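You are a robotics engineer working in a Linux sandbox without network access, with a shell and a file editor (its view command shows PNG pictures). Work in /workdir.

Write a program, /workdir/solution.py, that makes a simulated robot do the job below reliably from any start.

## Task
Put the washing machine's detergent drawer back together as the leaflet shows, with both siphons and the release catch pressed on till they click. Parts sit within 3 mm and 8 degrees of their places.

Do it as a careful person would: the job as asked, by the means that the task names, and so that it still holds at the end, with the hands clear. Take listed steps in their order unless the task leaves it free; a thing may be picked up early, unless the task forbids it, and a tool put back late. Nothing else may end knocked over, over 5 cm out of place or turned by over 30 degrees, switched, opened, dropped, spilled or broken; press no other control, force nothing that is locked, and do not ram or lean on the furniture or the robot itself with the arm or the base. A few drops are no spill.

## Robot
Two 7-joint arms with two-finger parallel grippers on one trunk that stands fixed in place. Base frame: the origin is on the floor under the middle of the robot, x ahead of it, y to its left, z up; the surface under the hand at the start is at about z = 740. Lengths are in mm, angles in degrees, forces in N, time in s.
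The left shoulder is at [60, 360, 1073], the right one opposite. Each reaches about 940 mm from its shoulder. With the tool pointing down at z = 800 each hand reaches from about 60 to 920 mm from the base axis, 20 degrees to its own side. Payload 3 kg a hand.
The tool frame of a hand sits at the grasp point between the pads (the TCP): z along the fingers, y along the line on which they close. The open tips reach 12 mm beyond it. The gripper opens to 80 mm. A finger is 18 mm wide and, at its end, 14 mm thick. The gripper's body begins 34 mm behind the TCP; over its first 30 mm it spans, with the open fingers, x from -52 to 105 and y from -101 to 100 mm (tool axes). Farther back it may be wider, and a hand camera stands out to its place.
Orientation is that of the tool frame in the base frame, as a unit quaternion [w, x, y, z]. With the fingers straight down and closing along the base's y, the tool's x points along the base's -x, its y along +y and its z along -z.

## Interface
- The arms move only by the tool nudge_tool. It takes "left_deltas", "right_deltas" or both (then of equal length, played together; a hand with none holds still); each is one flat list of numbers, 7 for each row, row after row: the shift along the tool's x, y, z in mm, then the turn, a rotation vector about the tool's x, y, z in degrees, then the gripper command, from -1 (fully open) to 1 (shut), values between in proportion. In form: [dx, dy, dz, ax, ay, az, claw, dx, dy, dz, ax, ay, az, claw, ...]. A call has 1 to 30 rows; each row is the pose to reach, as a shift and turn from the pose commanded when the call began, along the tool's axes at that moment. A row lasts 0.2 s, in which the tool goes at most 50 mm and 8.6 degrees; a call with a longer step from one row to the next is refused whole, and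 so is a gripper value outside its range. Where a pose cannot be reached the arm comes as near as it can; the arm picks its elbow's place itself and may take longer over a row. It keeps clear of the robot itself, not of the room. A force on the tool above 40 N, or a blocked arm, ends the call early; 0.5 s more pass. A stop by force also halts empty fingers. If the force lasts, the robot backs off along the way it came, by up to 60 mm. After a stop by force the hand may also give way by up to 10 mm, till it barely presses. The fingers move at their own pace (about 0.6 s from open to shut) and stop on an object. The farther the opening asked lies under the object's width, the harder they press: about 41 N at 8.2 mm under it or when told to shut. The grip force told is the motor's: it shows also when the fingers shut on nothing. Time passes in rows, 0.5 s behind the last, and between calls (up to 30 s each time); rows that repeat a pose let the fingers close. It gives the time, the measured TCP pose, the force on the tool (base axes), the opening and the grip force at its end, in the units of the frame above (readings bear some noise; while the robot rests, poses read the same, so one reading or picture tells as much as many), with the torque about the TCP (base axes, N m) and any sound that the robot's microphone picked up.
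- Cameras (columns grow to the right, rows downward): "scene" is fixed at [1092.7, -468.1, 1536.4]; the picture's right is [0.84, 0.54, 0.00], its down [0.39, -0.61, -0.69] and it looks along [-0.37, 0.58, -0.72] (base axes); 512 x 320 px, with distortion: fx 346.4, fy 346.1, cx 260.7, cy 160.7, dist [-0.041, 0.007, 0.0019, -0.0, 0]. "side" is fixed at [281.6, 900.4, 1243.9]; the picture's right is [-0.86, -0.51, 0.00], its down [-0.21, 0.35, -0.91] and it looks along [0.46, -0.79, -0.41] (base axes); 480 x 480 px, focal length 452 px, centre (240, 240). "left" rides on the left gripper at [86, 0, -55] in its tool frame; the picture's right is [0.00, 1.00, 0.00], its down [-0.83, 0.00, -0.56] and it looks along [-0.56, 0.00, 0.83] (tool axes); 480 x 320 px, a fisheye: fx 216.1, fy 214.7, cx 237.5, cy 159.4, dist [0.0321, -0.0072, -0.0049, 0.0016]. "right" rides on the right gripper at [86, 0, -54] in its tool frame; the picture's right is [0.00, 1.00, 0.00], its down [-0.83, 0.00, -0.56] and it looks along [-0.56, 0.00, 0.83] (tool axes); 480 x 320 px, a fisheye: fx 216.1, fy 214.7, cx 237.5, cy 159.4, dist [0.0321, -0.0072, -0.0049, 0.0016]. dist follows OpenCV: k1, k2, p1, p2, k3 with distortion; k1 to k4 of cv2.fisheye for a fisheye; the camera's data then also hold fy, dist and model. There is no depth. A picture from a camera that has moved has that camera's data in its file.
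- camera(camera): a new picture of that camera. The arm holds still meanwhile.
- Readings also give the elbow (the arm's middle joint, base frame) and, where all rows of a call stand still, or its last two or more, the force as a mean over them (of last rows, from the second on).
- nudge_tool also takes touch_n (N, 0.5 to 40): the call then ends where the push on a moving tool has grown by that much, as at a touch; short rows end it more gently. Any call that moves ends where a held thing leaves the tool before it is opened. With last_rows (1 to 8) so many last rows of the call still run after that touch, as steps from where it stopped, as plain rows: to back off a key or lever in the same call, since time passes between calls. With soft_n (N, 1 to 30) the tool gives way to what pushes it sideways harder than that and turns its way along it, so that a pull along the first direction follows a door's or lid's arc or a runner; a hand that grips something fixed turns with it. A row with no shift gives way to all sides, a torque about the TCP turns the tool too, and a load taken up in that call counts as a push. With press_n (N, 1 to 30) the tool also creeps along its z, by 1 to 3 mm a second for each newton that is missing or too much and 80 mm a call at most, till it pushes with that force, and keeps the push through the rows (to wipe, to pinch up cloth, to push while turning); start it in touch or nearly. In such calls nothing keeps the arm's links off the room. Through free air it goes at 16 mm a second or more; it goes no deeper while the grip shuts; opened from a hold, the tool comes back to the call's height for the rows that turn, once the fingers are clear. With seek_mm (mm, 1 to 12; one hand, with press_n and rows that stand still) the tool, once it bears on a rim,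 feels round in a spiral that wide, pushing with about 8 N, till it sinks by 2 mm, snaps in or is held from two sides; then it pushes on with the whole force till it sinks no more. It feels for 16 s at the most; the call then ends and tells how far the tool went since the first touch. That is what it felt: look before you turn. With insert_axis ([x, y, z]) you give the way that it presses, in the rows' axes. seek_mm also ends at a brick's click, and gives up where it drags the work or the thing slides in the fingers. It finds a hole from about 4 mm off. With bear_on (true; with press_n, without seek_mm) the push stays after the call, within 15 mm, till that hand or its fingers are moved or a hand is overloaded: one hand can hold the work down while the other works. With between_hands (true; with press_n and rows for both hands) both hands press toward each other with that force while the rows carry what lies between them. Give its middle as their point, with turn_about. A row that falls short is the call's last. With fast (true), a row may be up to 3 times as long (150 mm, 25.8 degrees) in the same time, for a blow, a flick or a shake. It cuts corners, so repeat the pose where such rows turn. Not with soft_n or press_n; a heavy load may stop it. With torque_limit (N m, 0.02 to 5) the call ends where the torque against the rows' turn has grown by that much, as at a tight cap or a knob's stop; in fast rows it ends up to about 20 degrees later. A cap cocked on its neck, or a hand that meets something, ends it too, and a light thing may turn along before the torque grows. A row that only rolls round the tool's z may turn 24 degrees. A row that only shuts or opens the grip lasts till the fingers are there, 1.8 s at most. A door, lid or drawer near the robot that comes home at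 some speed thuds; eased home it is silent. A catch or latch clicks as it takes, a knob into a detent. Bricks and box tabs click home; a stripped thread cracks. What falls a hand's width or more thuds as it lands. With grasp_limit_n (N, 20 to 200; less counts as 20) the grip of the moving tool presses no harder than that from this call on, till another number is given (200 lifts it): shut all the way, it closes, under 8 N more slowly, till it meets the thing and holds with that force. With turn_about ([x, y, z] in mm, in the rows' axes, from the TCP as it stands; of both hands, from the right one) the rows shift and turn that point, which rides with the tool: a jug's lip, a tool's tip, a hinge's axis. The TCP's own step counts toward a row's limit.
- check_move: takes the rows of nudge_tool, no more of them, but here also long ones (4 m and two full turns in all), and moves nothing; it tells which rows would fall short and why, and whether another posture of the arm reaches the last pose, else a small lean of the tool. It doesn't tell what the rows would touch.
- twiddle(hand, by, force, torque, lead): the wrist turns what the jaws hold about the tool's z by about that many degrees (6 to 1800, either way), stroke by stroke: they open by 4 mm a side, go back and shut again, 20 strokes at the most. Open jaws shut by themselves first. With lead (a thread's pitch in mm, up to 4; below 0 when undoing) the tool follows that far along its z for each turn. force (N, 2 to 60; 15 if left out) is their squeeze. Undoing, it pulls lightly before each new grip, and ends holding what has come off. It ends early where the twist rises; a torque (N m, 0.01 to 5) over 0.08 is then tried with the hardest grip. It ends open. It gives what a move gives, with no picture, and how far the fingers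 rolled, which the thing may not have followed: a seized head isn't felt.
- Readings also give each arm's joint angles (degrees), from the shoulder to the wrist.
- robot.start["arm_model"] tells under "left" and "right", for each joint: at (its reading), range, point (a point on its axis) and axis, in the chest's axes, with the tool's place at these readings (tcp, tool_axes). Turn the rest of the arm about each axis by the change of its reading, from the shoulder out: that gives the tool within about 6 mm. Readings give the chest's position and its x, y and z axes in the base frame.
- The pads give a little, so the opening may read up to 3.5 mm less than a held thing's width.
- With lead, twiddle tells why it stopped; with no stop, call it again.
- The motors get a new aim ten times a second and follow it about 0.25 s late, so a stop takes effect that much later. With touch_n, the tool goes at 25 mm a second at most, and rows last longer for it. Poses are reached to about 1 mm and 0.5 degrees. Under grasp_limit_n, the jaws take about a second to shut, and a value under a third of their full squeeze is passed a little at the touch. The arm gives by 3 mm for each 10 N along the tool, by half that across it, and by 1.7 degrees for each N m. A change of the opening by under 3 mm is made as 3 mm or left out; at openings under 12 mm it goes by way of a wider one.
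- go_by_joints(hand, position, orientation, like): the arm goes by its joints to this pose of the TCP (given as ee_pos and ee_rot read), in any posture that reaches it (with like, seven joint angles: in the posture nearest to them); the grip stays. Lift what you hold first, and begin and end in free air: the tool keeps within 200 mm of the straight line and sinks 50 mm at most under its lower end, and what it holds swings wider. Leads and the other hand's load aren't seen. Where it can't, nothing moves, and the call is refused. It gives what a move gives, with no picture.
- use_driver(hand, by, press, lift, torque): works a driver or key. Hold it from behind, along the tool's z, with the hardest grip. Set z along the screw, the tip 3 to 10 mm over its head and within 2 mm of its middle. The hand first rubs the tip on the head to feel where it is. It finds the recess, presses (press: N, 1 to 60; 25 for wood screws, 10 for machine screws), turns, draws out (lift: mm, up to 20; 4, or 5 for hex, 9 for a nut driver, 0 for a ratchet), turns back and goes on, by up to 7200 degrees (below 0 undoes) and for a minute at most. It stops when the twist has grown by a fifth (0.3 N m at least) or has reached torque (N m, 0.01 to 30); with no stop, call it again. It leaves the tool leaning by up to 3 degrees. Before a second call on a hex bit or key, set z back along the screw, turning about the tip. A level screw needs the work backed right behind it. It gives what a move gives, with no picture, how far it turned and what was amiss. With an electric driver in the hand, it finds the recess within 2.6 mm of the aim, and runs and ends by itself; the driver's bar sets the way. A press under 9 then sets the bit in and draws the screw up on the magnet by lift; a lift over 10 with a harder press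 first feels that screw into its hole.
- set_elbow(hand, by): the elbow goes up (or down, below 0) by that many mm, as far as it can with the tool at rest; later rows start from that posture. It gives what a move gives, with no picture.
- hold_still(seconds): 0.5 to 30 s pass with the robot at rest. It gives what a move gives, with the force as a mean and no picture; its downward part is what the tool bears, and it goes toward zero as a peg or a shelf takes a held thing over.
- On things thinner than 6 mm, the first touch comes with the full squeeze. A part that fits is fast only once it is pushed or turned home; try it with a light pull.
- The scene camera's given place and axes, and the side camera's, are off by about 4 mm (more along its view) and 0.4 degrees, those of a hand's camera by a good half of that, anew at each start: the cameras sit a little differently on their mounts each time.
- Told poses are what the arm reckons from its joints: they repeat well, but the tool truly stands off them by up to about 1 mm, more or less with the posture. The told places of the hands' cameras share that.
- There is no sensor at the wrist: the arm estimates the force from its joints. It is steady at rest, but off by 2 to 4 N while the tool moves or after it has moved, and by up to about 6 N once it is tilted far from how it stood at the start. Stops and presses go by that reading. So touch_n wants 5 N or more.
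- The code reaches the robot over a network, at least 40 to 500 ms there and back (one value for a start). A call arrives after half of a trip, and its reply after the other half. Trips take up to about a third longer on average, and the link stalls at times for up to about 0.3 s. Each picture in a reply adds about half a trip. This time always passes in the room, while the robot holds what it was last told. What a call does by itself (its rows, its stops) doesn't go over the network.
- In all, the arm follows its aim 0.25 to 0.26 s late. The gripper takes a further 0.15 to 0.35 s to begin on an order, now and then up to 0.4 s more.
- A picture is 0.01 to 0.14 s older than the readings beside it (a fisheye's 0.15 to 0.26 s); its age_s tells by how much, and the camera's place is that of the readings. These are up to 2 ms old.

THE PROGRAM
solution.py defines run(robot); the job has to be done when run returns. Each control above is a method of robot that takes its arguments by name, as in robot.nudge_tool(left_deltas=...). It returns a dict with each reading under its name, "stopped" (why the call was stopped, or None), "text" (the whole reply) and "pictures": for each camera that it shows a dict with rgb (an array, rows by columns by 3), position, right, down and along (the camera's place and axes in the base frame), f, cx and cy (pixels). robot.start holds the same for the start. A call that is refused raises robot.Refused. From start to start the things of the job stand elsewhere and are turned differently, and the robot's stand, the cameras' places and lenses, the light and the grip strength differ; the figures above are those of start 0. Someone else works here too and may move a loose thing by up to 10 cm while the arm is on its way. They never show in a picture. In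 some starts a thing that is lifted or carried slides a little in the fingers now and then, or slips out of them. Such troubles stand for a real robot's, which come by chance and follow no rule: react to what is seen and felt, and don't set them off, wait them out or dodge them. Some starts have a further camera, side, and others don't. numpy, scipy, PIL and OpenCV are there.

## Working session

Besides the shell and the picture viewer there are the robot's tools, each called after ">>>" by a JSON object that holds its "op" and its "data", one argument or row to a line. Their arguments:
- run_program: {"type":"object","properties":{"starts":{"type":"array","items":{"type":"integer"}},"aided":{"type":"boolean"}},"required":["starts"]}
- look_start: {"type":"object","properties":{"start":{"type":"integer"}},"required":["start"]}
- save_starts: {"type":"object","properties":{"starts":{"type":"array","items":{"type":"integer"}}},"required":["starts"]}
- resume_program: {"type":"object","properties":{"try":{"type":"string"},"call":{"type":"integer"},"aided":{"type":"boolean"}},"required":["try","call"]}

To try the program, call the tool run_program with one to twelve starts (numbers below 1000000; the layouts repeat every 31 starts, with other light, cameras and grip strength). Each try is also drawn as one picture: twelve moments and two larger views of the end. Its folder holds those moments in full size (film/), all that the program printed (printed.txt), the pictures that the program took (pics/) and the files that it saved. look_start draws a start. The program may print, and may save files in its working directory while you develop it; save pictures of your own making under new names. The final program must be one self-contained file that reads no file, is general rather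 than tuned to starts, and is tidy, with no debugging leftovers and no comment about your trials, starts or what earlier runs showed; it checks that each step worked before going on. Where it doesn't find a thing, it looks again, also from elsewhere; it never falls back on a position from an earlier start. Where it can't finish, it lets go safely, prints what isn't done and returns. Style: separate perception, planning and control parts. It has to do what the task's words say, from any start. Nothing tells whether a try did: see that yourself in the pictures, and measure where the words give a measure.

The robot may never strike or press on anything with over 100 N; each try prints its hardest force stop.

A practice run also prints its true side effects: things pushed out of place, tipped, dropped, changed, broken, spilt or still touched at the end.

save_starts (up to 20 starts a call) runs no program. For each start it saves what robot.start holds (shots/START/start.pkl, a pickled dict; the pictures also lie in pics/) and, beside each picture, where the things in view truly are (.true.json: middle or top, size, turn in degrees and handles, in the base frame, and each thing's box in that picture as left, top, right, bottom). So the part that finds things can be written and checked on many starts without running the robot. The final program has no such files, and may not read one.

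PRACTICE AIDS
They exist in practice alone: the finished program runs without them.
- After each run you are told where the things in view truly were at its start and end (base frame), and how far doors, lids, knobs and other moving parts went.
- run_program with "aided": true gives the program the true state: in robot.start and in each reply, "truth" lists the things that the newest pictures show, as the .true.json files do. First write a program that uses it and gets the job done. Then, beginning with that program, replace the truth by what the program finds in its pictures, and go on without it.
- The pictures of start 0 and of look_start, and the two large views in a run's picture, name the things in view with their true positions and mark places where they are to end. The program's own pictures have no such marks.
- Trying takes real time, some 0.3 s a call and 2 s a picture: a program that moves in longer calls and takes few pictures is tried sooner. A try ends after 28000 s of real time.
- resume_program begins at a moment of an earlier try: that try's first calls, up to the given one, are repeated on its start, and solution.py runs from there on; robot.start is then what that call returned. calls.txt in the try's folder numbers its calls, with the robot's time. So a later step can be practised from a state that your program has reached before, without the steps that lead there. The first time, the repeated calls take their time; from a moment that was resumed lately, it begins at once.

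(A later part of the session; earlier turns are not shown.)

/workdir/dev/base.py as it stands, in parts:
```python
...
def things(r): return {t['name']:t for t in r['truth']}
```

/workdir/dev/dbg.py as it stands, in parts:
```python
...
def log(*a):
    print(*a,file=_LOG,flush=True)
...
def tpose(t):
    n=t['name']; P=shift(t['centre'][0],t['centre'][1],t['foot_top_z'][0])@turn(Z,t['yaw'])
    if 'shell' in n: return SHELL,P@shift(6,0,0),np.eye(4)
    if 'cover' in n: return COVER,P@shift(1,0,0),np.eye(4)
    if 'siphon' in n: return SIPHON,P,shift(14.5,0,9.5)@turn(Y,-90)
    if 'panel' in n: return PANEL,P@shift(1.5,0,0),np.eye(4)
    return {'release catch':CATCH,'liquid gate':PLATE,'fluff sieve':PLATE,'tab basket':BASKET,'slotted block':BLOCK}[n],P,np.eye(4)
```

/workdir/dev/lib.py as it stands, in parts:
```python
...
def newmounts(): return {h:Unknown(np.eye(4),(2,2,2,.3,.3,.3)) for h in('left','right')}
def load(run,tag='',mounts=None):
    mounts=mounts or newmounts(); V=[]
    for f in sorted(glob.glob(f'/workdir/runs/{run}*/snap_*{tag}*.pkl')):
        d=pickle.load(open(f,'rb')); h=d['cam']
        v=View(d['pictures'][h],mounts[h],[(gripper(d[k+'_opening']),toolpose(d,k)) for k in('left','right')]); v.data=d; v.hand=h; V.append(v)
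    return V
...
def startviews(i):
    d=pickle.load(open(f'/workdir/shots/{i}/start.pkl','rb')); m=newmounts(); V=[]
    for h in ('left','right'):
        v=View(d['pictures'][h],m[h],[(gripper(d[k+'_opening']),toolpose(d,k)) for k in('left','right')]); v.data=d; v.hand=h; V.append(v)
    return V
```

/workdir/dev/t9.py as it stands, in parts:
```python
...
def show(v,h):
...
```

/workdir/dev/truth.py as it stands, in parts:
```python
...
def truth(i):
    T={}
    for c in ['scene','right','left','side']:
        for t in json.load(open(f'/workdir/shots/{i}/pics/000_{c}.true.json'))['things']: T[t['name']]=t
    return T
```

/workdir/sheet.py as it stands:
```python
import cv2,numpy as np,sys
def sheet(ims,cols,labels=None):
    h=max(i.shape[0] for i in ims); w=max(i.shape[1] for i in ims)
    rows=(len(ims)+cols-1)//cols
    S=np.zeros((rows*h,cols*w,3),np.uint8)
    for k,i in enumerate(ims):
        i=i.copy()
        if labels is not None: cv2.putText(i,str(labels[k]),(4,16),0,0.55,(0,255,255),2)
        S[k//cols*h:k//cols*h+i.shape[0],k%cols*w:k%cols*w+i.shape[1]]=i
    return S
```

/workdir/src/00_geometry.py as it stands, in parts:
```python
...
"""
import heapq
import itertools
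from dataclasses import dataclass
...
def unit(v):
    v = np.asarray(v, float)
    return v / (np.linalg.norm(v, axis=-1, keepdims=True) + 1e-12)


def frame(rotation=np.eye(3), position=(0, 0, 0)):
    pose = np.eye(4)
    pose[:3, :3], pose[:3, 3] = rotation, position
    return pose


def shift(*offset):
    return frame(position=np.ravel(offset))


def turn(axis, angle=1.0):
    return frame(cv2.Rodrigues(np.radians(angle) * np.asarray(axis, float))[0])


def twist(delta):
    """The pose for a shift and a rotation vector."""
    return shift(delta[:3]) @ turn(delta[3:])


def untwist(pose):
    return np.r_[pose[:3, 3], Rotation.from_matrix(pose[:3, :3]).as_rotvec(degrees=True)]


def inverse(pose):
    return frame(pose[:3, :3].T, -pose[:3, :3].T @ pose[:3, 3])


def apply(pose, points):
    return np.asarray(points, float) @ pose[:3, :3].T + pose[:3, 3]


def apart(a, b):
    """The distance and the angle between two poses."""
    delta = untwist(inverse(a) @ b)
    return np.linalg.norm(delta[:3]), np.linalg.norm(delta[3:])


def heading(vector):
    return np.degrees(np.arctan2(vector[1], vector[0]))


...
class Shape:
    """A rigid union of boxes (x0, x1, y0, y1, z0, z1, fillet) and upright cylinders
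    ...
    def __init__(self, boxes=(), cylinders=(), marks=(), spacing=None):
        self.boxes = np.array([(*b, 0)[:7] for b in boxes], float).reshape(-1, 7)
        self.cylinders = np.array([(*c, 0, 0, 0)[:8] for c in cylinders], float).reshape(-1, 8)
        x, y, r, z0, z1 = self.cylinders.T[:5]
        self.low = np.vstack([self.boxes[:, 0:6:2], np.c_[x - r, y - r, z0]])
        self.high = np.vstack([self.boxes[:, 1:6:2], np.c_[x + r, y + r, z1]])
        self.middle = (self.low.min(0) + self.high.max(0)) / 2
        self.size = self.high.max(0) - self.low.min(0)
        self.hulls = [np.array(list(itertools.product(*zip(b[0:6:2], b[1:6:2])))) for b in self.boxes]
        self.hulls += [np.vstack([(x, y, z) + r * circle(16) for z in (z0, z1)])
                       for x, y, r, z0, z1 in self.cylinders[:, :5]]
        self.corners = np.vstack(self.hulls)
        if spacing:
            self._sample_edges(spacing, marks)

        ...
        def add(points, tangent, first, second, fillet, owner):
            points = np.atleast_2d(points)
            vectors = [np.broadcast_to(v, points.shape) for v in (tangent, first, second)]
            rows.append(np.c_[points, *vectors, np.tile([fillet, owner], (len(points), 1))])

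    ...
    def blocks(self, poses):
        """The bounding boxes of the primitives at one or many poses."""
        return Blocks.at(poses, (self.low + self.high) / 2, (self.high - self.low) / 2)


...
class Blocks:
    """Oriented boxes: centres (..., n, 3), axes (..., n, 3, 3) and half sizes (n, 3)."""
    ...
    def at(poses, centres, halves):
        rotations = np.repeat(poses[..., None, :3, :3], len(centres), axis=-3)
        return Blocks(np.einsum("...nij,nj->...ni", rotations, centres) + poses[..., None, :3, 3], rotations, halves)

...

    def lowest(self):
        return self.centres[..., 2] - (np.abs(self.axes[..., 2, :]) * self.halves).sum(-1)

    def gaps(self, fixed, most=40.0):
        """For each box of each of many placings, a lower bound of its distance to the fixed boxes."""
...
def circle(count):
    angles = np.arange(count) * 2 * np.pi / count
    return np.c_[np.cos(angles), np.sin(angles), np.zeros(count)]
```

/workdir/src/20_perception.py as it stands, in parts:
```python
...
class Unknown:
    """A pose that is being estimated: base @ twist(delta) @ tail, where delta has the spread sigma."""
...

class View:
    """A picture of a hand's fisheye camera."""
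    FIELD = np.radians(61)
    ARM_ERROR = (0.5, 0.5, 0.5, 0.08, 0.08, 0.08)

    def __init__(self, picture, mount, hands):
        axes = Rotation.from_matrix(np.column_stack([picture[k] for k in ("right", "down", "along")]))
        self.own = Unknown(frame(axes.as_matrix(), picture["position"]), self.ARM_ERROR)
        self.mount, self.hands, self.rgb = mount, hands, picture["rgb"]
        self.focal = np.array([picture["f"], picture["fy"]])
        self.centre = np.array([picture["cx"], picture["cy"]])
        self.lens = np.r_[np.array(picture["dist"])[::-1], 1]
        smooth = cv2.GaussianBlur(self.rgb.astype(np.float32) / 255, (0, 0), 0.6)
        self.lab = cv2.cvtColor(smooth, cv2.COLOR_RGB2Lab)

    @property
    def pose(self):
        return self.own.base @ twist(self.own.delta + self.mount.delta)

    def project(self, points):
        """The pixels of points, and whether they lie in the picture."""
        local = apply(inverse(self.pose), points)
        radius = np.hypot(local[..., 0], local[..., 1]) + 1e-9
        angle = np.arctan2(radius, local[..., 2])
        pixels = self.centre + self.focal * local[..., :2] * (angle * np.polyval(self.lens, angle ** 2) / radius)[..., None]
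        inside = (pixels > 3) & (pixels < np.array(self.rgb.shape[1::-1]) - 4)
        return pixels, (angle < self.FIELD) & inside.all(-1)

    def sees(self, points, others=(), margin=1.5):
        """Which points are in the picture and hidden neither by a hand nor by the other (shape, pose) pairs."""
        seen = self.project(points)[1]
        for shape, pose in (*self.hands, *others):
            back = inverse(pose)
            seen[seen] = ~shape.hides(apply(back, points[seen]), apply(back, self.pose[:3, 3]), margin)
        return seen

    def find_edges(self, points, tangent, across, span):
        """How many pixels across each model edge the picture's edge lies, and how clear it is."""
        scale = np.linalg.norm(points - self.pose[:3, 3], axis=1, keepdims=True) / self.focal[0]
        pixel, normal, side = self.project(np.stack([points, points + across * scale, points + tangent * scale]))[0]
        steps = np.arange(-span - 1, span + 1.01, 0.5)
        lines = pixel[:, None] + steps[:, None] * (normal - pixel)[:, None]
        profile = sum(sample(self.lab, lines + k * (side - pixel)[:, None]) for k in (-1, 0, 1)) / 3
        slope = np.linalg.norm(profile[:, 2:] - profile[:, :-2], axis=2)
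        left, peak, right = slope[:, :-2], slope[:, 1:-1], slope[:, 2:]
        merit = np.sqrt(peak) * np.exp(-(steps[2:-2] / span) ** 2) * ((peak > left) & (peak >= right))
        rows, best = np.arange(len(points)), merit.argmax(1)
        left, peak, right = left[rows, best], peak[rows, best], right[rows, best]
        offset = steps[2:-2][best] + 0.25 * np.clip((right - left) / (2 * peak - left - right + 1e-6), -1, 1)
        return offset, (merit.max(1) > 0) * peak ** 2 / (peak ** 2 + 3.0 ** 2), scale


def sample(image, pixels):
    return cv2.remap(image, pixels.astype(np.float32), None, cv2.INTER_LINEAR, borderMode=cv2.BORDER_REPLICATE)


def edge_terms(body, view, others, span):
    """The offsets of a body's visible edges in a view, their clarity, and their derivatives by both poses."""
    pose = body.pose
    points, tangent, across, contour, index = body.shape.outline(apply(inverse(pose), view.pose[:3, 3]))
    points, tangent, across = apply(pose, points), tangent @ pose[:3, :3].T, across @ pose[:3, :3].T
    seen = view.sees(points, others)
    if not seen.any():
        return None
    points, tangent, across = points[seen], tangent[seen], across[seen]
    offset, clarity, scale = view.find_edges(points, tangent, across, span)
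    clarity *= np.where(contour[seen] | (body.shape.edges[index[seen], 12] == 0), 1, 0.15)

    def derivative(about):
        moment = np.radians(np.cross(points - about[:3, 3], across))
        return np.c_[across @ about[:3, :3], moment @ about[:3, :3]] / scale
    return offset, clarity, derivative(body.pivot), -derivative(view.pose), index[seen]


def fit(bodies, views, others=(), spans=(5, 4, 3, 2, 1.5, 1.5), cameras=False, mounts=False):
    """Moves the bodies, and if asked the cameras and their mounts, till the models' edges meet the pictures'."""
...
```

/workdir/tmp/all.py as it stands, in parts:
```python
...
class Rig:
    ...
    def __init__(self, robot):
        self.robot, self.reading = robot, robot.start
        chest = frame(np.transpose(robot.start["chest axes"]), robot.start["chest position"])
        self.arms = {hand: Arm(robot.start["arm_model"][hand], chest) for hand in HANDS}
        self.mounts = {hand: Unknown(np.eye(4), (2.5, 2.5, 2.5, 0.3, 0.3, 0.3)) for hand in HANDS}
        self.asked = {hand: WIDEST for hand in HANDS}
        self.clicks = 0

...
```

View /workdir/tmp/a.png

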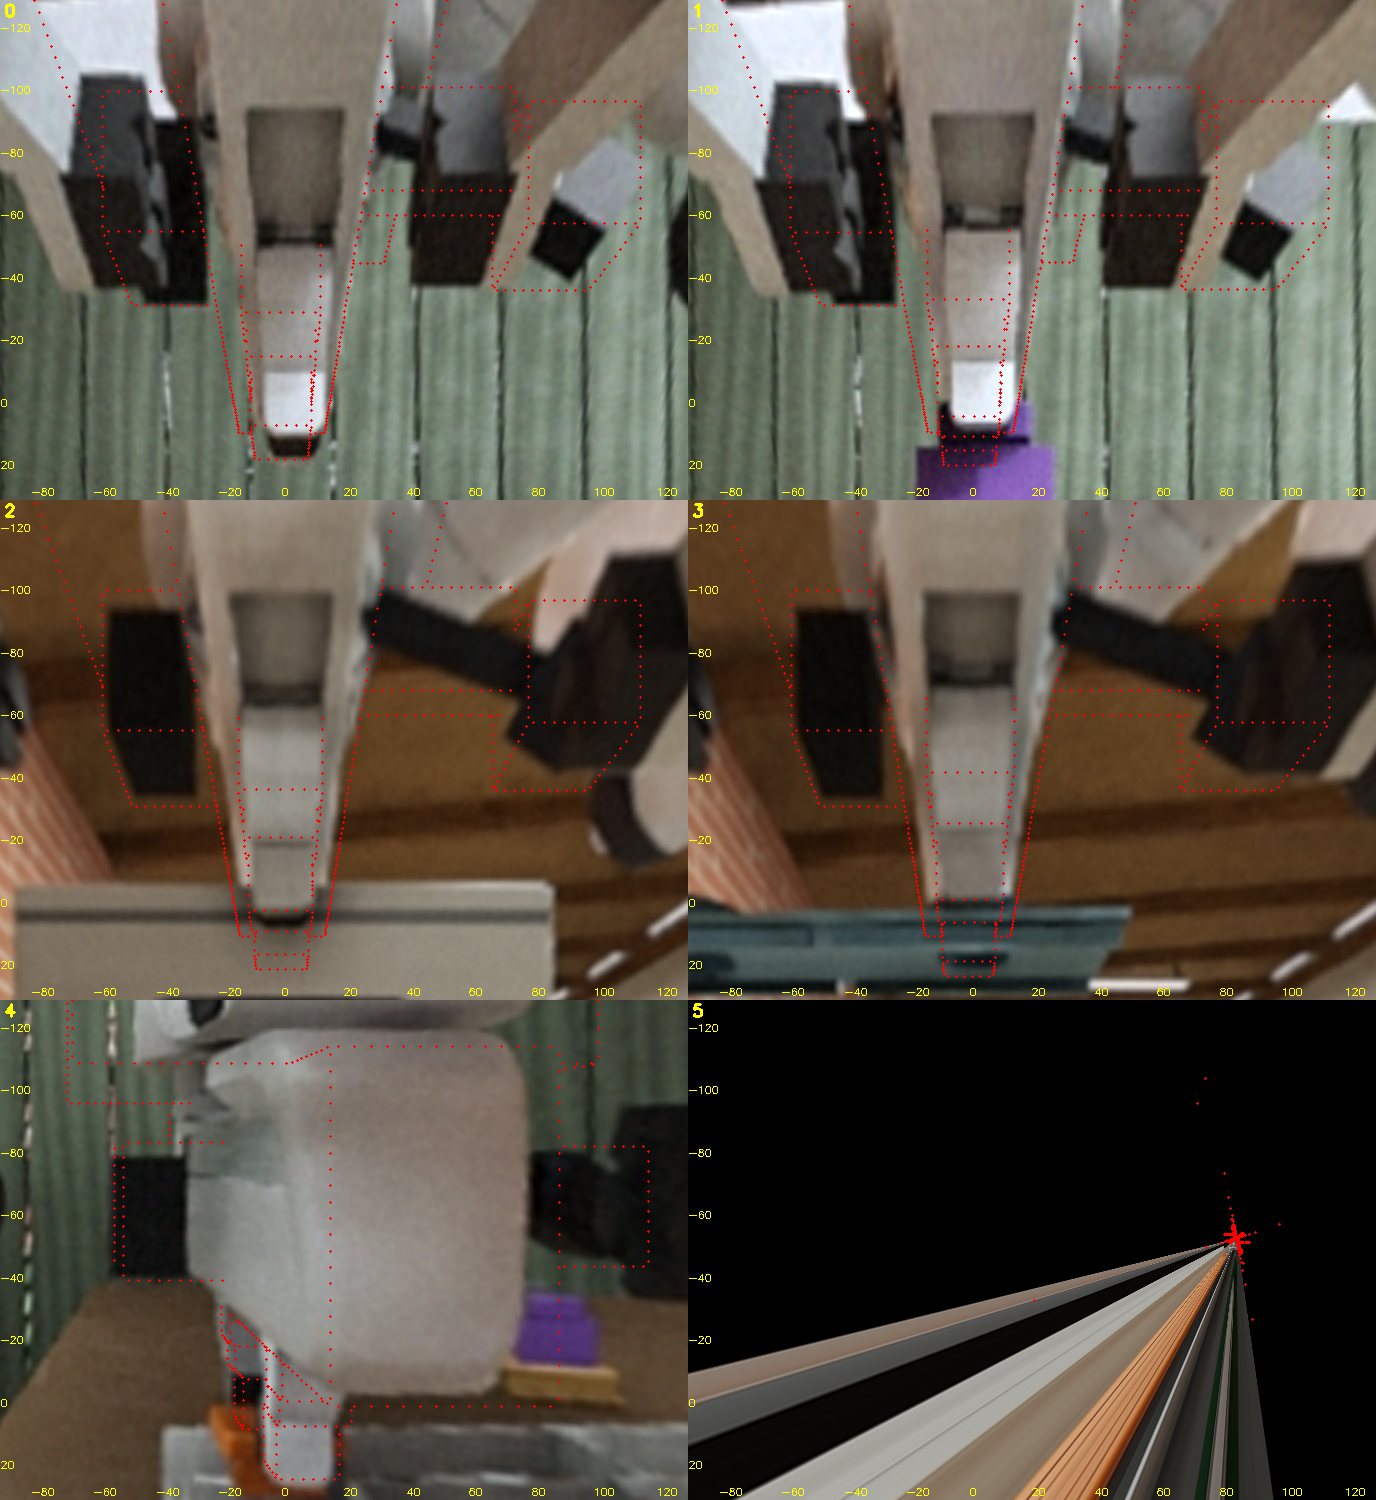

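```bash
cd /workdir && python - <<'E'
import pickle
d=pickle.load(open('shots/0/start.pkl','rb')); print(d['arm_model']['left']['range']); print(d['arm_model']['left']['axis']); print(d['pictures']['left'].keys(), d['pictures']['left']['right'])
s=open('src/00_geometry.py').read()
s=s.replace('''np.einsum("...nij,nj->...ni", rotations, centres)''','''np.einsum("...nij,...nj->...ni", rotations, centres)''')
s=s.replace('''np.repeat(poses[..., None, :3, :3], len(centres), axis=-3)''','''np.repeat(poses[..., None, :3, :3], len(halves), axis=-3)''')
s=s.replace('''def heading(vector):''','''def between(a, b, share):
    return a @ twist(share * untwist(inverse(a) @ b))


def heading(vector):''')
s=s.replace('''        self.hulls = [''','''        self.radius = np.linalg.norm(self.size) / 2
        self.hulls = [''',1)
s=s.replace('''    def lowest(self):''','''    def __getitem__(self, placings):
        return Blocks(self.centres[placings], self.axes[placings], self.halves)

    def lowest(self):''')
s=s.replace("import heapq\n","")
open('src/00_geometry.py','w').write(s)
E
cat > src/10_things.py <<'E'
# ======================================================================================
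# The things of the job
# ======================================================================================

HANDS = ("left", "right")
WIDEST = 80.0
TABLE = 740.0
DOWN = turn(Y, 180)
HALF_TURN = turn(Z, 180)


def mirrored(x0, x1, y0, y1, *rest):
    """A box and its mirror image across y = 0."""
    return [(x0, x1, y0, y1, *rest), (x0, x1, -y1, -y0, *rest)]


def guide(x, y):
    """The four ribs that guide a plate across the channel with its middle at y."""
    return [(x + dx - 2, x + dx + 2, y + dy - 2.5, y + dy + 2.5, 3, 38) for dx in (-4.75, 4.75) for dy in (-20.5, 20.5)]


SHELL = Shape(
    [(-120, 120, -75, 75, 0, 3), (-120, -117, -75, 75, 3, 40), *mirrored(-117, 120, 72, 75, 3, 40),
     *mirrored(-117, 120, 23, 26, 3, 40), (-28.5, -25.5, -23, 23, 3, 40), (61.5, 64.5, -23, 23, 3, 40),
     (-44.5, -41.5, 26, 72, 3, 40), (117, 120, -72, 72, 3, 10), *guide(0, -49), *guide(88, 49),
     (87, 105, -4, 4, 3, 40), (-126, -120, -30, 30, 0, 40), (-132, -126, -38, 38, 0, 40)],
    [(-70, 0, 5, 3, 28), (15, 0, 5, 3, 28), (-70, 0, 15, 3, 3.3), (15, 0, 15, 3, 3.3)], spacing=4)
SIPHON = Shape(cylinders=[(0, 0, 9.5, 0, 29, 5.5, 0, 2)], spacing=1.5)
COVER = Shape([(-89.5, 87.5, -26, 26, 6.5, 9), *mirrored(-86, -2.7, 20, 22, 0, 6.5), *mirrored(2.7, 86, 20, 22, 0, 6.5)],
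              [(x, 0, 16, 9, 20, 0, 12) for x in (-42.5, 42.5)], spacing=3)
CATCH = Shape([(-19, 19, -13, 13, 14, 22, 2), (-13, 13, -8, 8, 0, 14)], spacing=1.5)
PLATE = Shape([(-2, 2, -22.5, 22.5, 0, 43), (-6, 6, -16, 16, 43, 57, 1.5)], spacing=2)
BASKET = Shape([(-34.5, 34.5, -22, 22, 0, 2), *mirrored(-34.5, 34.5, 19.5, 22, 2, 34),
                (-34.5, -32, -19.5, 19.5, 2, 34), (32, 34.5, -19.5, 19.5, 2, 34), (-1.5, 1.5, -19.5, 19.5, 2, 39),
                (-6, 6, -16, 16, 39, 55, 1.5)], spacing=2)
PANEL = Shape([(-16, 0, -85, 85, 0, 66, 3), (0, 13, -45, 45, 40, 44), *mirrored(0, 13, 39, 45, 0, 40),
               *mirrored(8, 13, 32, 39, 0, 40)],
              marks=[((-16.5, -35, z), (-16.5, 35, z), -X) for z in (10, 31)], spacing=3)
BLOCK = Shape([(-60, 60, -30, 30, 0, 6), *[(x - 4, x + 4, -30, 30, 6, 20) for x in (-42, -28, 28, 42)]], spacing=3)
DISC = Shape(cylinders=[(0, 0, 15, 0, 0.3)])
LEAFLET_FOOT = Shape([(0, 190, -210, 210, 0, 1)])
LEAFLET_FACE = Shape([(-4, 4, -235, 235, 0, 310)])
LEAFLET_LEAN = turn(Y, 30)

FINGER_BOXES = 6
PLAY = 5.5


def gripper(opening, travel=0.0):
    """The hand in its tool frame, fingers first; each finger is thickened by the travel that it may make outward."""
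    inner, outer = opening / 2, opening / 2 + travel
    return Shape([*mirrored(-9, 9, inner, outer + 14, -5, 12), *mirrored(-10, 10, inner + 8, outer + 20, -14, -5),
                  *mirrored(-11, 11, inner + 11, outer + 26, -34, -14), (-21, 21, -103, 103, -100, -34),
                  (-52, -21, -17, 17, -84, -43), (73, 97, -15, 15, -80, -48), (97, 106, -15, 15, -83, -58),
                  (21, 73, -5, 5, -97, -65), (-68, 46, -78, 46, -155, -100), (-48, 48, -48, 48, -250, -155)])


def hand_blocks(tools, widths):
    """The room that the hand takes at each tool pose while it closes on a thing of that width, or lets it go."""
    shape = gripper(2, PLAY - 1)
    centres = (shape.low + shape.high) / 2
    outward = Y * np.sign(centres[:, 1:2]) * (np.arange(len(centres)) < FINGER_BOXES)[:, None]
    return Blocks.at(tools, centres + outward * np.reshape(widths, (-1, 1, 1)) / 2, (shape.high - shape.low) / 2)


@dataclass
class Grasps:
    """Tool poses in a thing's frame, with the width between the pads and a cost for each."""
    tools: np.ndarray
    widths: np.ndarray
    costs: np.ndarray

    @staticmethod
    def around(shape, pinches):
        """All ways to lay the pads on the pinches (point, closing axis, width, cost) that keep the hand off the shape."""
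        rows = []
        for point, axis, width, cost in pinches:
            forward = X if axis is Z else -Z
            for sign, angle, depth in itertools.product((1, -1), range(0, 360, 10), (3.5, 6, 8.2)):
                axes = np.column_stack([np.cross(sign * axis, forward), sign * axis, forward])
                tool = frame(axes, point) @ turn(Y, angle) @ shift(0, 0, -depth)
                rows.append((tool, width, cost + 0.15 * (depth - 3.5)))
        tools, widths, costs = map(np.array, zip(*rows))
        free = hand_blocks(tools, widths).gaps(shape.blocks(np.eye(4)), 2).min(1) > 0.6
        return Grasps(tools[free], widths[free], costs[free])


class Thing:
    """Something on the table.

    downs are the directions in its own frame that may point down while it rests, and it looks the same
    after a turn by 360 / fold about its z. A part also has pinches, a seat in the shell's frame,
    and the height over that seat at which it enters its guides."""

    def __init__(self, name, shape, tint, downs=(-Z,), fold=1, pinches=(), seat=None, entry=0.0, clicks=False):
        self.name, self.shape, self.tint, self.fold, self.entry, self.clicks = name, shape, tint, fold, entry, clicks
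        self.seat = seat and shift(seat)
        self.twins = [turn(Z, 360 * k / fold) for k in range(fold)]
        self.rests = [self._resting(unit(down)) for down in downs]
        self.grasps = Grasps.around(shape, pinches) if pinches else None
        self.pose = None

    def _resting(self, down):
        """Its pose on a level plane, with its middle over the origin."""
        axis = unit(np.cross(down, -Z)) if abs(down[2]) < 0.999 else Y
        pose = turn(axis, np.degrees(np.arccos(-down[2])))
        middle = apply(pose, self.shape.middle)
        return shift(-middle[0], -middle[1], -apply(pose, self.shape.corners)[:, 2].min()) @ pose

    @property
    def middle(self):
        return apply(self.pose, self.shape.middle)


def siphon(colour, x):
    pinches = [((0, 0, z), Y, 19, cost) for z, cost in ((14.5, 0.2), (19, 0), (23.5, 0.4))] + [((0, 0, 14.5), Z, 29, 3)]
    return Thing(f"{colour} siphon", SIPHON, colour, (X, -Z, Z), 8, pinches, (x, 0, 3), 25, clicks=True)


def plate(name, tint, seat):
    pinches = [((0, 0, 50), X, 12, 0), ((0, 0, 50), Y, 32, 2)]
    return Thing(name, PLATE, tint, (-Z, (1, 0, -0.093)), 2, pinches, seat, 37)


def catalogue():
    """The shell, the parts in the leaflet's order, the plates' block and the leaflet."""
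    walls = [((x, y, 33), Y, 3, 1 + abs(x) / 60) for x in (-90, -60, 40) for y in (-24.5, 24.5)]
    shell = Thing("shell", SHELL, "pale", pinches=[((-27, 0, 33), X, 3, 0), ((63, 0, 33), X, 3, 1.5), *walls])
    cover = Thing("cover", COVER, "sky", (-Z, Z), 1,
                  [((x, 0, 16), axis, 32, 0) for x in (-42.5, 42.5) for axis in (X, Y)] + [((0, 0, 8), Y, 52, 3)],
                  (-27.5, 0, 33.5), 6.5)
    catch = Thing("release catch", CATCH, "orange", (-Z, Z, (0, 1, -0.3), (1, 0, -0.35)), 2,
                  [((0, 0, 19.4), Y, 26, 0), ((0, 0, 20), X, 38, 1)], (96, 0, 28), 12, clicks=True)
    basket = Thing("basket", BASKET, "yellow", (-Z, X, Y, (21, 0, 28.5)), 2,
                   [((0, 0, 47), X, 12, 0), ((0, 0, 47), Y, 32, 1), ((0, 0, 22), Y, 44, 3)], (-80.75, 49, 3), 37)
    panel = Thing("front panel", PANEL, "pale", (-Z, -X, X), 1,
                  [((-8, y, 55), X, 16, abs(y) / 20) for y in (-60, -30, 0, 30, 60)], (-133.3, 0, 0), 40)
    parts = [siphon("blue", -70), siphon("green", 15), cover, catch, plate("sieve", "pale", (88, 49, 3)),
             plate("gate", "purple", (0, -49, 3)), basket, panel]
    return shell, parts, Thing("block", BLOCK, "wood", fold=2), Thing("leaflet", LEAFLET_FOOT, "pale")


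E
python - <<'E'
s=open('/workdir/src/20_perception.py').read()
s=s.replace('''class View:
    """A picture of a hand's fisheye camera."""
    FIELD = np.radians(61)
    ARM_ERROR = (0.5, 0.5, 0.5, 0.08, 0.08, 0.08)

    def __init__(self, picture, mount, hands):
        axes = Rotation.from_matrix(np.column_stack([picture[k] for k in ("right", "down", "along")]))
        self.own = Unknown(frame(axes.as_matrix(), picture["position"]), self.ARM_ERROR)
        self.mount, self.hands, self.rgb = mount, hands, picture["rgb"]
''','''class Camera:
    """What is learnt about a hand's camera: how it sits on its mount, and how the table's colour looks to it."""

    def __init__(self):
        self.mount = Unknown(np.eye(4), (2.5, 2.5, 2.5, 0.3, 0.3, 0.3))
        self.table_tints = []


class View:
    """A picture of a hand's fisheye camera."""
    FIELD = np.radians(61)
    ARM_ERROR = (0.5, 0.5, 0.5, 0.08, 0.08, 0.08)
    # Log ratios of red to green and of blue to green, less those of the table.
    TINTS = {"table": (0, 0), "wood": (0.08, -0.33), "pale": (-0.2, 0.25), "sky": (-0.5, 0.38), "blue": (-0.85, 0.65),
             "green": (-0.65, -0.18), "purple": (0.12, 0.62), "yellow": (-0.02, -0.8), "orange": (0.42, -0.62)}

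    def __init__(self, picture, camera, hands):
        axes = Rotation.from_matrix(np.column_stack([picture[k] for k in ("right", "down", "along")]))
        self.own = Unknown(frame(axes.as_matrix(), picture["position"]), self.ARM_ERROR)
        self.camera, self.mount, self.hands, self.rgb = camera, camera.mount, hands, picture["rgb"]
''')
s=s.replace('''        self.lab = cv2.cvtColor(smooth, cv2.COLOR_RGB2Lab)

''','''        self.lab = cv2.cvtColor(smooth, cv2.COLOR_RGB2Lab)
        logs = np.log(smooth + 0.03)
        self.tints = logs[..., ::2] - logs[..., 1:2]
        self._shares = None
        self._note_table_tint()

    def _note_table_tint(self):
        points = level_grid((700, 0, TABLE), (250, 450), 20).reshape(-1, 3)
        tints = sample(self.tints, self.project(points[None])[0])[0][self.sees(points)]
        brown = tints[tints[:, 0] - tints[:, 1] > 0.25]
        if len(brown) > 100:
            self.camera.table_tints.append(np.median(brown, 0))

    def share(self, tint):
        """For each pixel, how likely it is to show that tint rather than another."""
        if self._shares is None:
            tints = self.tints - np.median(self.camera.table_tints or [(0.22, -0.3)], 0).astype(np.float32)
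            merits = np.array([-((tints - np.float32(t)) ** 2).sum(2) / 0.025 for t in self.TINTS.values()])
            weights = np.exp(merits - merits.max(0))
            self._shares = dict(zip(self.TINTS, (255 * weights / weights.sum(0)).astype(np.uint8)))
        return self._shares[tint]

    @property
    def eye(self):
        return self.pose[:3, 3]

''')
s=s.replace("apply(back, self.pose[:3, 3])","apply(back, self.eye)").replace("points - self.pose[:3, 3]","points - self.eye").replace("view.pose[:3, 3]","view.eye")
s=s.replace('''def edge_terms(''','''def level_grid(centre, half, cell):
    """A level grid of points around centre; x grows with the column and y with the row."""
    columns, rows = (np.arange(-n, n + 1) * cell for n in np.round(np.broadcast_to(half, 2) / cell).astype(int))
    return np.stack([*np.meshgrid(columns, rows), np.zeros((len(rows), len(columns)))], -1) + centre


def edge_terms(''')
open('/workdir/src/20_perception.py','w').write(s)
E
cat > src/25_search.py <<'E'
class Patch:
    """A level piece of the room as one view shows it: how far each cell speaks for a tint or against it.

    others are (shape, pose, tint) of known things. Cells on those of the same tint say nothing,
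    and cells on the rest say nothing against it."""
    NEUTRAL = 0.4

    def __init__(self, view, tint, centre, half, cell, others):
        self.eye, self.centre, self.cell = view.eye, np.asarray(centre, float), cell
        grid = level_grid(centre, half, cell)
        self.size = grid.shape[:2]
        offsets = self.eye - grid
        steep = offsets[..., 2] > 0.27 * np.linalg.norm(offsets, axis=2)
        self.weight = np.zeros(self.size, np.float32)
        self.weight[steep] = view.sees(grid[steep], margin=4)
        self.value = sample(view.share(tint), view.project(grid)[0]) / np.float32(255) - self.NEUTRAL
        for shape, pose, other in others:
            covered = cv2.dilate(self.silhouette(shape, pose, self.size), np.ones((3, 3), np.uint8)) > 0
            self.weight[covered & ((self.value < 0) | (other == tint))] = 0
        self.weight *= (offsets[..., 2] * (250 / np.linalg.norm(offsets, axis=2)) ** 3 / 250).clip(0, 1.5).astype(np.float32)

    def silhouette(self, shape, pose, size):
        mask = np.zeros(size, np.uint8)
        for hull in shape.hulls:
            rays = apply(pose, hull) - self.eye
            points = self.eye + rays * (self.centre[2] - self.eye[2]) / np.minimum(rays[:, 2:], -5)
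            cells = (points - self.centre)[:, :2] / self.cell + (np.array(size[::-1]) - 1) / 2
            cv2.fillConvexPoly(mask, cv2.convexHull(np.round(cells.clip(-3000, 3000) * 8).astype(np.int32)), 1, shift=3)
        return mask


@dataclass
class Guess:
    """A pose of a thing, with the evidence of its tint, the part of its silhouette which shows that tint,
    and the part of its edges that the pictures show."""
    pose: np.ndarray
    evidence: float
    fill: float
    edges: float = 0.0


def slide(thing, poses, reach, views, others):
    """For each of some poses with nearly the same middle, the best guess within reach of it on its level."""
    shape = thing.shape
    centre = apply(poses[0], shape.middle)
    height = np.ptp(apply(poses[0], shape.corners)[:, 2])
    cell = max(1.2, shape.radius / 35)
    steps, half = int(np.ceil(reach / cell)), int((shape.radius + height) / cell)
    patches = [Patch(view, thing.tint, centre, (half + steps) * cell, cell, others)
               for view in views if view.project(apply(poses[0], shape.corners))[1].any()]
    guesses = []
    for pose in poses:
        evidence, weight = np.zeros((2, 2 * steps + 1, 2 * steps + 1))
        for patch in patches:
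            mask = patch.silhouette(shape, pose, (2 * half + 1,) * 2).astype(np.float32)
            evidence += cv2.matchTemplate(patch.value * patch.weight, mask, cv2.TM_CCORR) * cell ** 2
            weight += cv2.matchTemplate(patch.weight, mask, cv2.TM_CCORR) * cell ** 2
        best = np.unravel_index(evidence.argmax(), evidence.shape)
        fill = (evidence[best] + Patch.NEUTRAL * weight[best]) / (weight[best] + 20)
        guesses.append(Guess(shift((best[1] - steps) * cell, (best[0] - steps) * cell, 0) @ pose, evidence[best], fill))
    return guesses


def blobs(thing, low, high, views, others, count=3):
    """The places between the corners low and high where the views agree best on the thing's tint."""
    cell, centre = 6, (*np.add(low, high) / 2, TABLE + min(thing.shape.middle[2], 25))
    half = np.subtract(high, low) / 2
    patches = [Patch(view, thing.tint, centre, half, cell, others) for view in views]
    votes = sum(p.value * p.weight for p in patches) / (sum(p.weight for p in patches) + 0.1)
    votes = cv2.GaussianBlur(np.maximum(votes, -0.1), (0, 0), 0.3 * thing.shape.radius / cell)
    grid, places = level_grid(centre, half, cell), []
    while len(places) < count and votes.max() > 0.02:
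        places.append(grid[np.unravel_index(votes.argmax(), votes.shape)])
        votes[np.linalg.norm(grid - places[-1], axis=2) < thing.shape.radius + 15] = -1
    return places


def spun(pose, shape, angle):
    """The pose turned about the vertical through the shape's middle."""
    middle = apply(pose, shape.middle)
    return shift(middle) @ turn(Z, angle) @ shift(-middle) @ pose


def on_level(shape, pose, play=5.0, tilt=0.2):
    """The unknown pose of a thing that rests about at pose."""
    pivot = shift(apply(pose, shape.middle))
    return Unknown(pivot, (play, play, 2 * tilt, tilt, tilt, play), inverse(pivot) @ pose, shape)


def polish(thing, pose, views, others, tilt=0.2, spans=(6, 5, 4, 3, 2, 1.5, 1.5)):
    """The guess that comes of fitting the thing's edges, beginning at pose."""
    body = on_level(thing.shape, pose, tilt=tilt)
    fit([body], views, [other[:2] for other in others], spans)
    guess, = slide(thing, [body.pose], 0, views, others)
    guess.edges = body.support / (body.count + 5)
    return guess


def bore_side(pose, views, others):
    """Above zero where the views show a siphon's dark bore at its bottom, below zero where at its top."""
    verdict = 0.0
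    for view, (z, side) in itertools.product(views, ((0, 1), (SIPHON.size[2], -1))):
        rings = apply(pose, np.vstack([(0, 0, z) + radius * circle(12) for radius in (2, 7.5)]))
        offset = view.eye - rings.mean(0)
        facing = -side * unit(offset) @ pose[:3, 2]
        if facing > 0.35 and view.sees(rings, [other[:2] for other in others]).mean() > 0.9:
            inner, outer = sample(view.lab, view.project(rings[None])[0])[0, :, 0].reshape(2, -1).mean(1)
            verdict += side * np.clip(0.8 - inner / outer, -0.2, 0.2) * (facing * 400 / np.linalg.norm(offset)) ** 2
    return verdict


def search(thing, place, views, others, lifts=(0,)):
    """The best guess for a thing that rests near place, in any of its ways."""
    shape, guesses = thing.shape, []
    for rest, lift in itertools.product(thing.rests, lifts):
        pose = shift(*place[:2], TABLE + lift) @ rest
        span = 360 / thing.fold if abs(rest[2, 2]) > 0.999 else 360
        found = slide(thing, [spun(pose, shape, a) for a in np.arange(0, span, 12)], 0.6 * shape.radius + 8, views, others)
        best = int(np.argmax([guess.evidence for guess in found]))
        guesses += [found[best], found[best - len(found) // 2]] if span == 360 else [found[best]]
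    guesses = sorted(guesses, key=lambda guess: -guess.evidence)[:5]
    results = []
    for guess in guesses:
        if guess.evidence > 0.6 * guesses[0].evidence:
            finer = slide(thing, [spun(guess.pose, shape, a) for a in range(-9, 10, 3)], 0.1 * shape.radius + 3, views, others)
            guess = max(finer, key=lambda guess: guess.evidence)
            results.append(polish(thing, guess.pose, views, others) if hasattr(shape, "edges") else guess)
    return max(results, key=lambda guess: guess.evidence * (guess.edges + 0.05), default=None)


E
cat > dev/lib_patch.py <<'E'
E
rm dev/lib_patch.py
sed -i "s/^def newmounts.*/def newmounts(): return {h:Camera() for h in('left','right')}/" dev/lib.py
cat > dev/t10.py <<'E'
exec(open('/workdir/dev/lib.py').read())
import time
NAMES={'shell':'detergent drawer shell','blue siphon':'blue siphon','green siphon':'green siphon','cover':'siphon cover','release catch':'release catch','sieve':'fluff sieve','gate':'liquid gate','basket':'tab basket','front panel':'front panel','block':'slotted block'}
t=time.time(); shell,parts,block,leaflet=catalogue(); print(time.time()-t,[len(p.grasps.tools) for p in [shell]+parts])
def test(V,T,tag):
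    P={p.name:p for p in parts}; known=[]; t0=time.time()
    for th in [leaflet,shell,P['cover'],P['front panel'],P['basket'],P['gate'],P['release catch'],P['blue siphon'],P['green siphon'],block,P['sieve']]:
        t=time.time()
        low,high=((980,-400),(1080,400)) if th is leaflet else ((430,-580),(940,600))
        G=[search(th,p,V,known,(0,6) if th.shape is PLATE else (0,)) for p in blobs(th,low,high,V,known,1 if th in(leaflet,shell) else 2)]
        G=[g for g in G if g]
        if not G: print(tag,th.name,'NONE'); continue
        g=max(G,key=lambda g:g.evidence*(g.edges+.05))
        if th is leaflet: known.append((LEAFLET_FACE,g.pose@LEAFLET_LEAN,'pale')); print(tag,'leaflet',g.pose[:2,3],heading(g.pose[:3,0]),g.fill); continue
        b=0
        if th.shape is SIPHON:
            b=bore_side(g.pose,V,known)
            if b<0: g.pose=g.pose@shift(0,0,29)@turn(Y,180)
        known.append((th.shape,g.pose,th.tint))
        if th is shell: known+=[(DISC,g.pose@p.seat,p.tint) for p in parts[:2]]
        if NAMES[th.name] not in T: continue
        s,B,tail=tpose(T[NAMES[th.name]]); R=B@tail
        e=np.linalg.norm(apply(R,s.middle)-apply(g.pose,s.middle)); a=min(apart(R@w,g.pose)[1] for w in th.twins) if s is not SIPHON else np.degrees(np.arccos(np.clip(R[:3,2]@g.pose[:3,2],-1,1)))
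        bad=e>9 or a>8
        if bad or verbose: print(tag,'BAD' if bad else '   ',f'{th.name:14s} e={e:5.1f} a={a:5.1f} fill {g.fill:.2f} edges {g.edges:.2f} ev {g.evidence:.0f} bore {b:.2f} t {time.time()-t:.1f}',[(round(x.evidence),round(x.edges,2)) for x in G])
if __name__=='__main__':
  verbose=sys.argv[1]=='v'
  for a in sys.argv[2:]:
    if a.isdigit(): test(startviews(int(a)),truth(int(a)),a)
    else: test(load(a)[:8],truth(int(a.split('start')[1])%31),a)
E
python dev/t10.py v 009_start19 009_start27 0
```

```text
[[-164.0, 164.0], [-99.0, 99.0], [-164.0, 164.0], [6.0, 174.0], [-164.0, 164.0], [-33.0, 179.0], [-209.0, 119.0]]
[[0.0, 0.0, -1.0], [0.0736, 0.9973, 0.0], [0.0394, -0.0029, -0.9992], [0.1075, 0.9942, 0.0013], [-0.8137, 0.0872, 0.5747], [0.1073, 0.9942, 0.001], [0.0003, -0.0011, 1.0]]
dict_keys(['position', 'right', 'down', 'along', 'f', 'cx', 'cy', 'fy', 'dist', 'model', 'age_s', 'rgb']) [1.5e-03 1.0e+00 5.0e-04]
1.248642921447754 [0, 0, 0, 0, 0, 0, 0, 0, 0]
009_start19 leaflet [925.81 -91.02] 12.000000000000002 0.8708382534068413
009_start19     shell          e=  3.4 a=  0.5 fill 0.87 edges 0.57 ev 37794 bore 0.00 t 3.4 [(37794, np.float64(0.57))]
009_start19     cover          e=  5.0 a=  0.3 fill 0.80 edges 0.69 ev 3915 bore 0.00 t 10.7 [(3915, np.float64(0.69)), (3915, np.float64(0.69))]
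009_start19     front panel    e=  4.5 a=  0.3 fill 0.88 edges 0.51 ev 4209 bore 0.00 t 7.1 [(4209, np.float64(0.51))]
009_start19     basket         e=  3.2 a=  0.1 fill 0.81 edges 0.59 ev 3616 bore 0.00 t 18.7 [(3616, np.float64(0.59))]
009_start19     gate           e=  0.5 a=  2.7 fill 0.72 edges 0.36 ev 1354 bore 0.00 t 8.6 [(1354, np.float64(0.36))]
009_start19     release catch  e=  4.5 a=  0.3 fill 0.72 edges 0.39 ev 659 bore 0.00 t 8.8 [(659, np.float64(0.39))]
009_start19     blue siphon    e=  3.9 a=  1.8 fill 0.55 edges 0.65 ev 184 bore 0.11 t 6.4 [(184, np.float64(0.65)), (1, np.float64(0.52))]
009_start19 BAD green siphon   e=  2.4 a=179.7 fill 0.82 edges 0.48 ev 724 bore 0.08 t 4.0 [(724, np.float64(0.48))]
009_start19     block          e=  3.0 a=  0.1 fill 0.60 edges 0.45 ev 2490 bore 0.00 t 3.0 [(2490, np.float64(0.45))]
009_start19     sieve          e=  6.3 a=  0.3 fill 0.82 edges 0.34 ev 911 bore 0.00 t 16.7 [(911, np.float64(0.34)), (129, np.float64(0.46))]
009_start27 leaflet [1176.35 -128.34] 165.00000000000003 0.8108579297721479
009_start27     shell          e=  4.9 a=  0.2 fill 0.84 edges 0.57 ev 33659 bore 0.00 t 3.2 [(33659, np.float64(0.57))]
009_start27     cover          e=  2.6 a=  0.6 fill 0.82 edges 0.64 ev 4173 bore 0.00 t 10.0 [(4173, np.float64(0.64)), (186, np.float64(0.18))]
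009_start27     front panel    e=  3.2 a=  0.3 fill 0.63 edges 0.43 ev 3020 bore 0.00 t 5.0 [(3283, np.float64(0.22)), (3020, np.float64(0.43))]
009_start27     basket         e=  3.9 a=  0.4 fill 0.91 edges 0.56 ev 2018 bore 0.00 t 24.6 [(2019, np.float64(0.56)), (2018, np.float64(0.56))]
009_start27     gate           e=  1.7 a=  0.9 fill 0.65 edges 0.40 ev 561 bore 0.00 t 9.1 [(561, np.float64(0.4))]
009_start27     release catch  e=  0.8 a=  1.0 fill 0.52 edges 0.36 ev 314 bore 0.00 t 8.7 [(314, np.float64(0.36))]
009_start27     blue siphon    e=  4.1 a=  1.0 fill 0.61 edges 0.52 ev 361 bore 0.11 t 6.6 [(361, np.float64(0.52)), (10, np.float64(0.46))]
009_start27 BAD green siphon   e=  3.3 a=174.2 fill 0.85 edges 0.46 ev 578 bore -0.16 t 4.5 [(578, np.float64(0.46))]
009_start27 BAD sieve          e=179.1 a=105.8 fill 0.91 edges 0.29 ev 1265 bore 0.00 t 14.8 [(1265, np.float64(0.29)), (730, np.float64(0.2))]
0 leaflet [799.22   9.18] 87.00000000000001 0.5646948210921908
0     shell          e=  4.1 a=  1.1 fill 0.91 edges 0.56 ev 7477 bore 0.00 t 1.0 [(7477, np.float64(0.56))]
0     cover          e=  4.1 a=  0.1 fill 0.74 edges 0.67 ev 685 bore 0.00 t 2.8 [(685, np.float64(0.67)), (684, np.float64(0.67))]
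0     front panel    e=  4.1 a=  0.2 fill 0.92 edges 0.51 ev 1894 bore 0.00 t 4.1 [(1894, np.float64(0.51)), (785, np.float64(0.35))]
0     basket         e=  0.1 a=  0.4 fill 0.86 edges 0.62 ev 1250 bore 0.00 t 4.6 [(1250, np.float64(0.62))]
0     gate           e=  1.9 a=  0.3 fill 0.86 edges 0.60 ev 278 bore 0.00 t 2.5 [(278, np.float64(0.6))]
0 BAD release catch  e=  3.7 a= 73.3 fill 0.60 edges 0.32 ev 153 bore 0.00 t 2.1 [(153, np.float64(0.32))]
0 blue siphon NONE
0     green siphon   e=  1.3 a=  0.6 fill 0.87 edges 0.60 ev 219 bore 0.00 t 1.2 [(219, np.float64(0.6))]
0     block          e=  1.4 a=  0.1 fill 0.68 edges 0.51 ev 771 bore 0.00 t 0.9 [(771, np.float64(0.51))]
0 BAD sieve          e=218.5 a= 87.6 fill 0.93 edges 0.33 ev 325 bore 0.00 t 5.4 [(325, np.float64(0.33)), (202, np.float64(0.39))]
```

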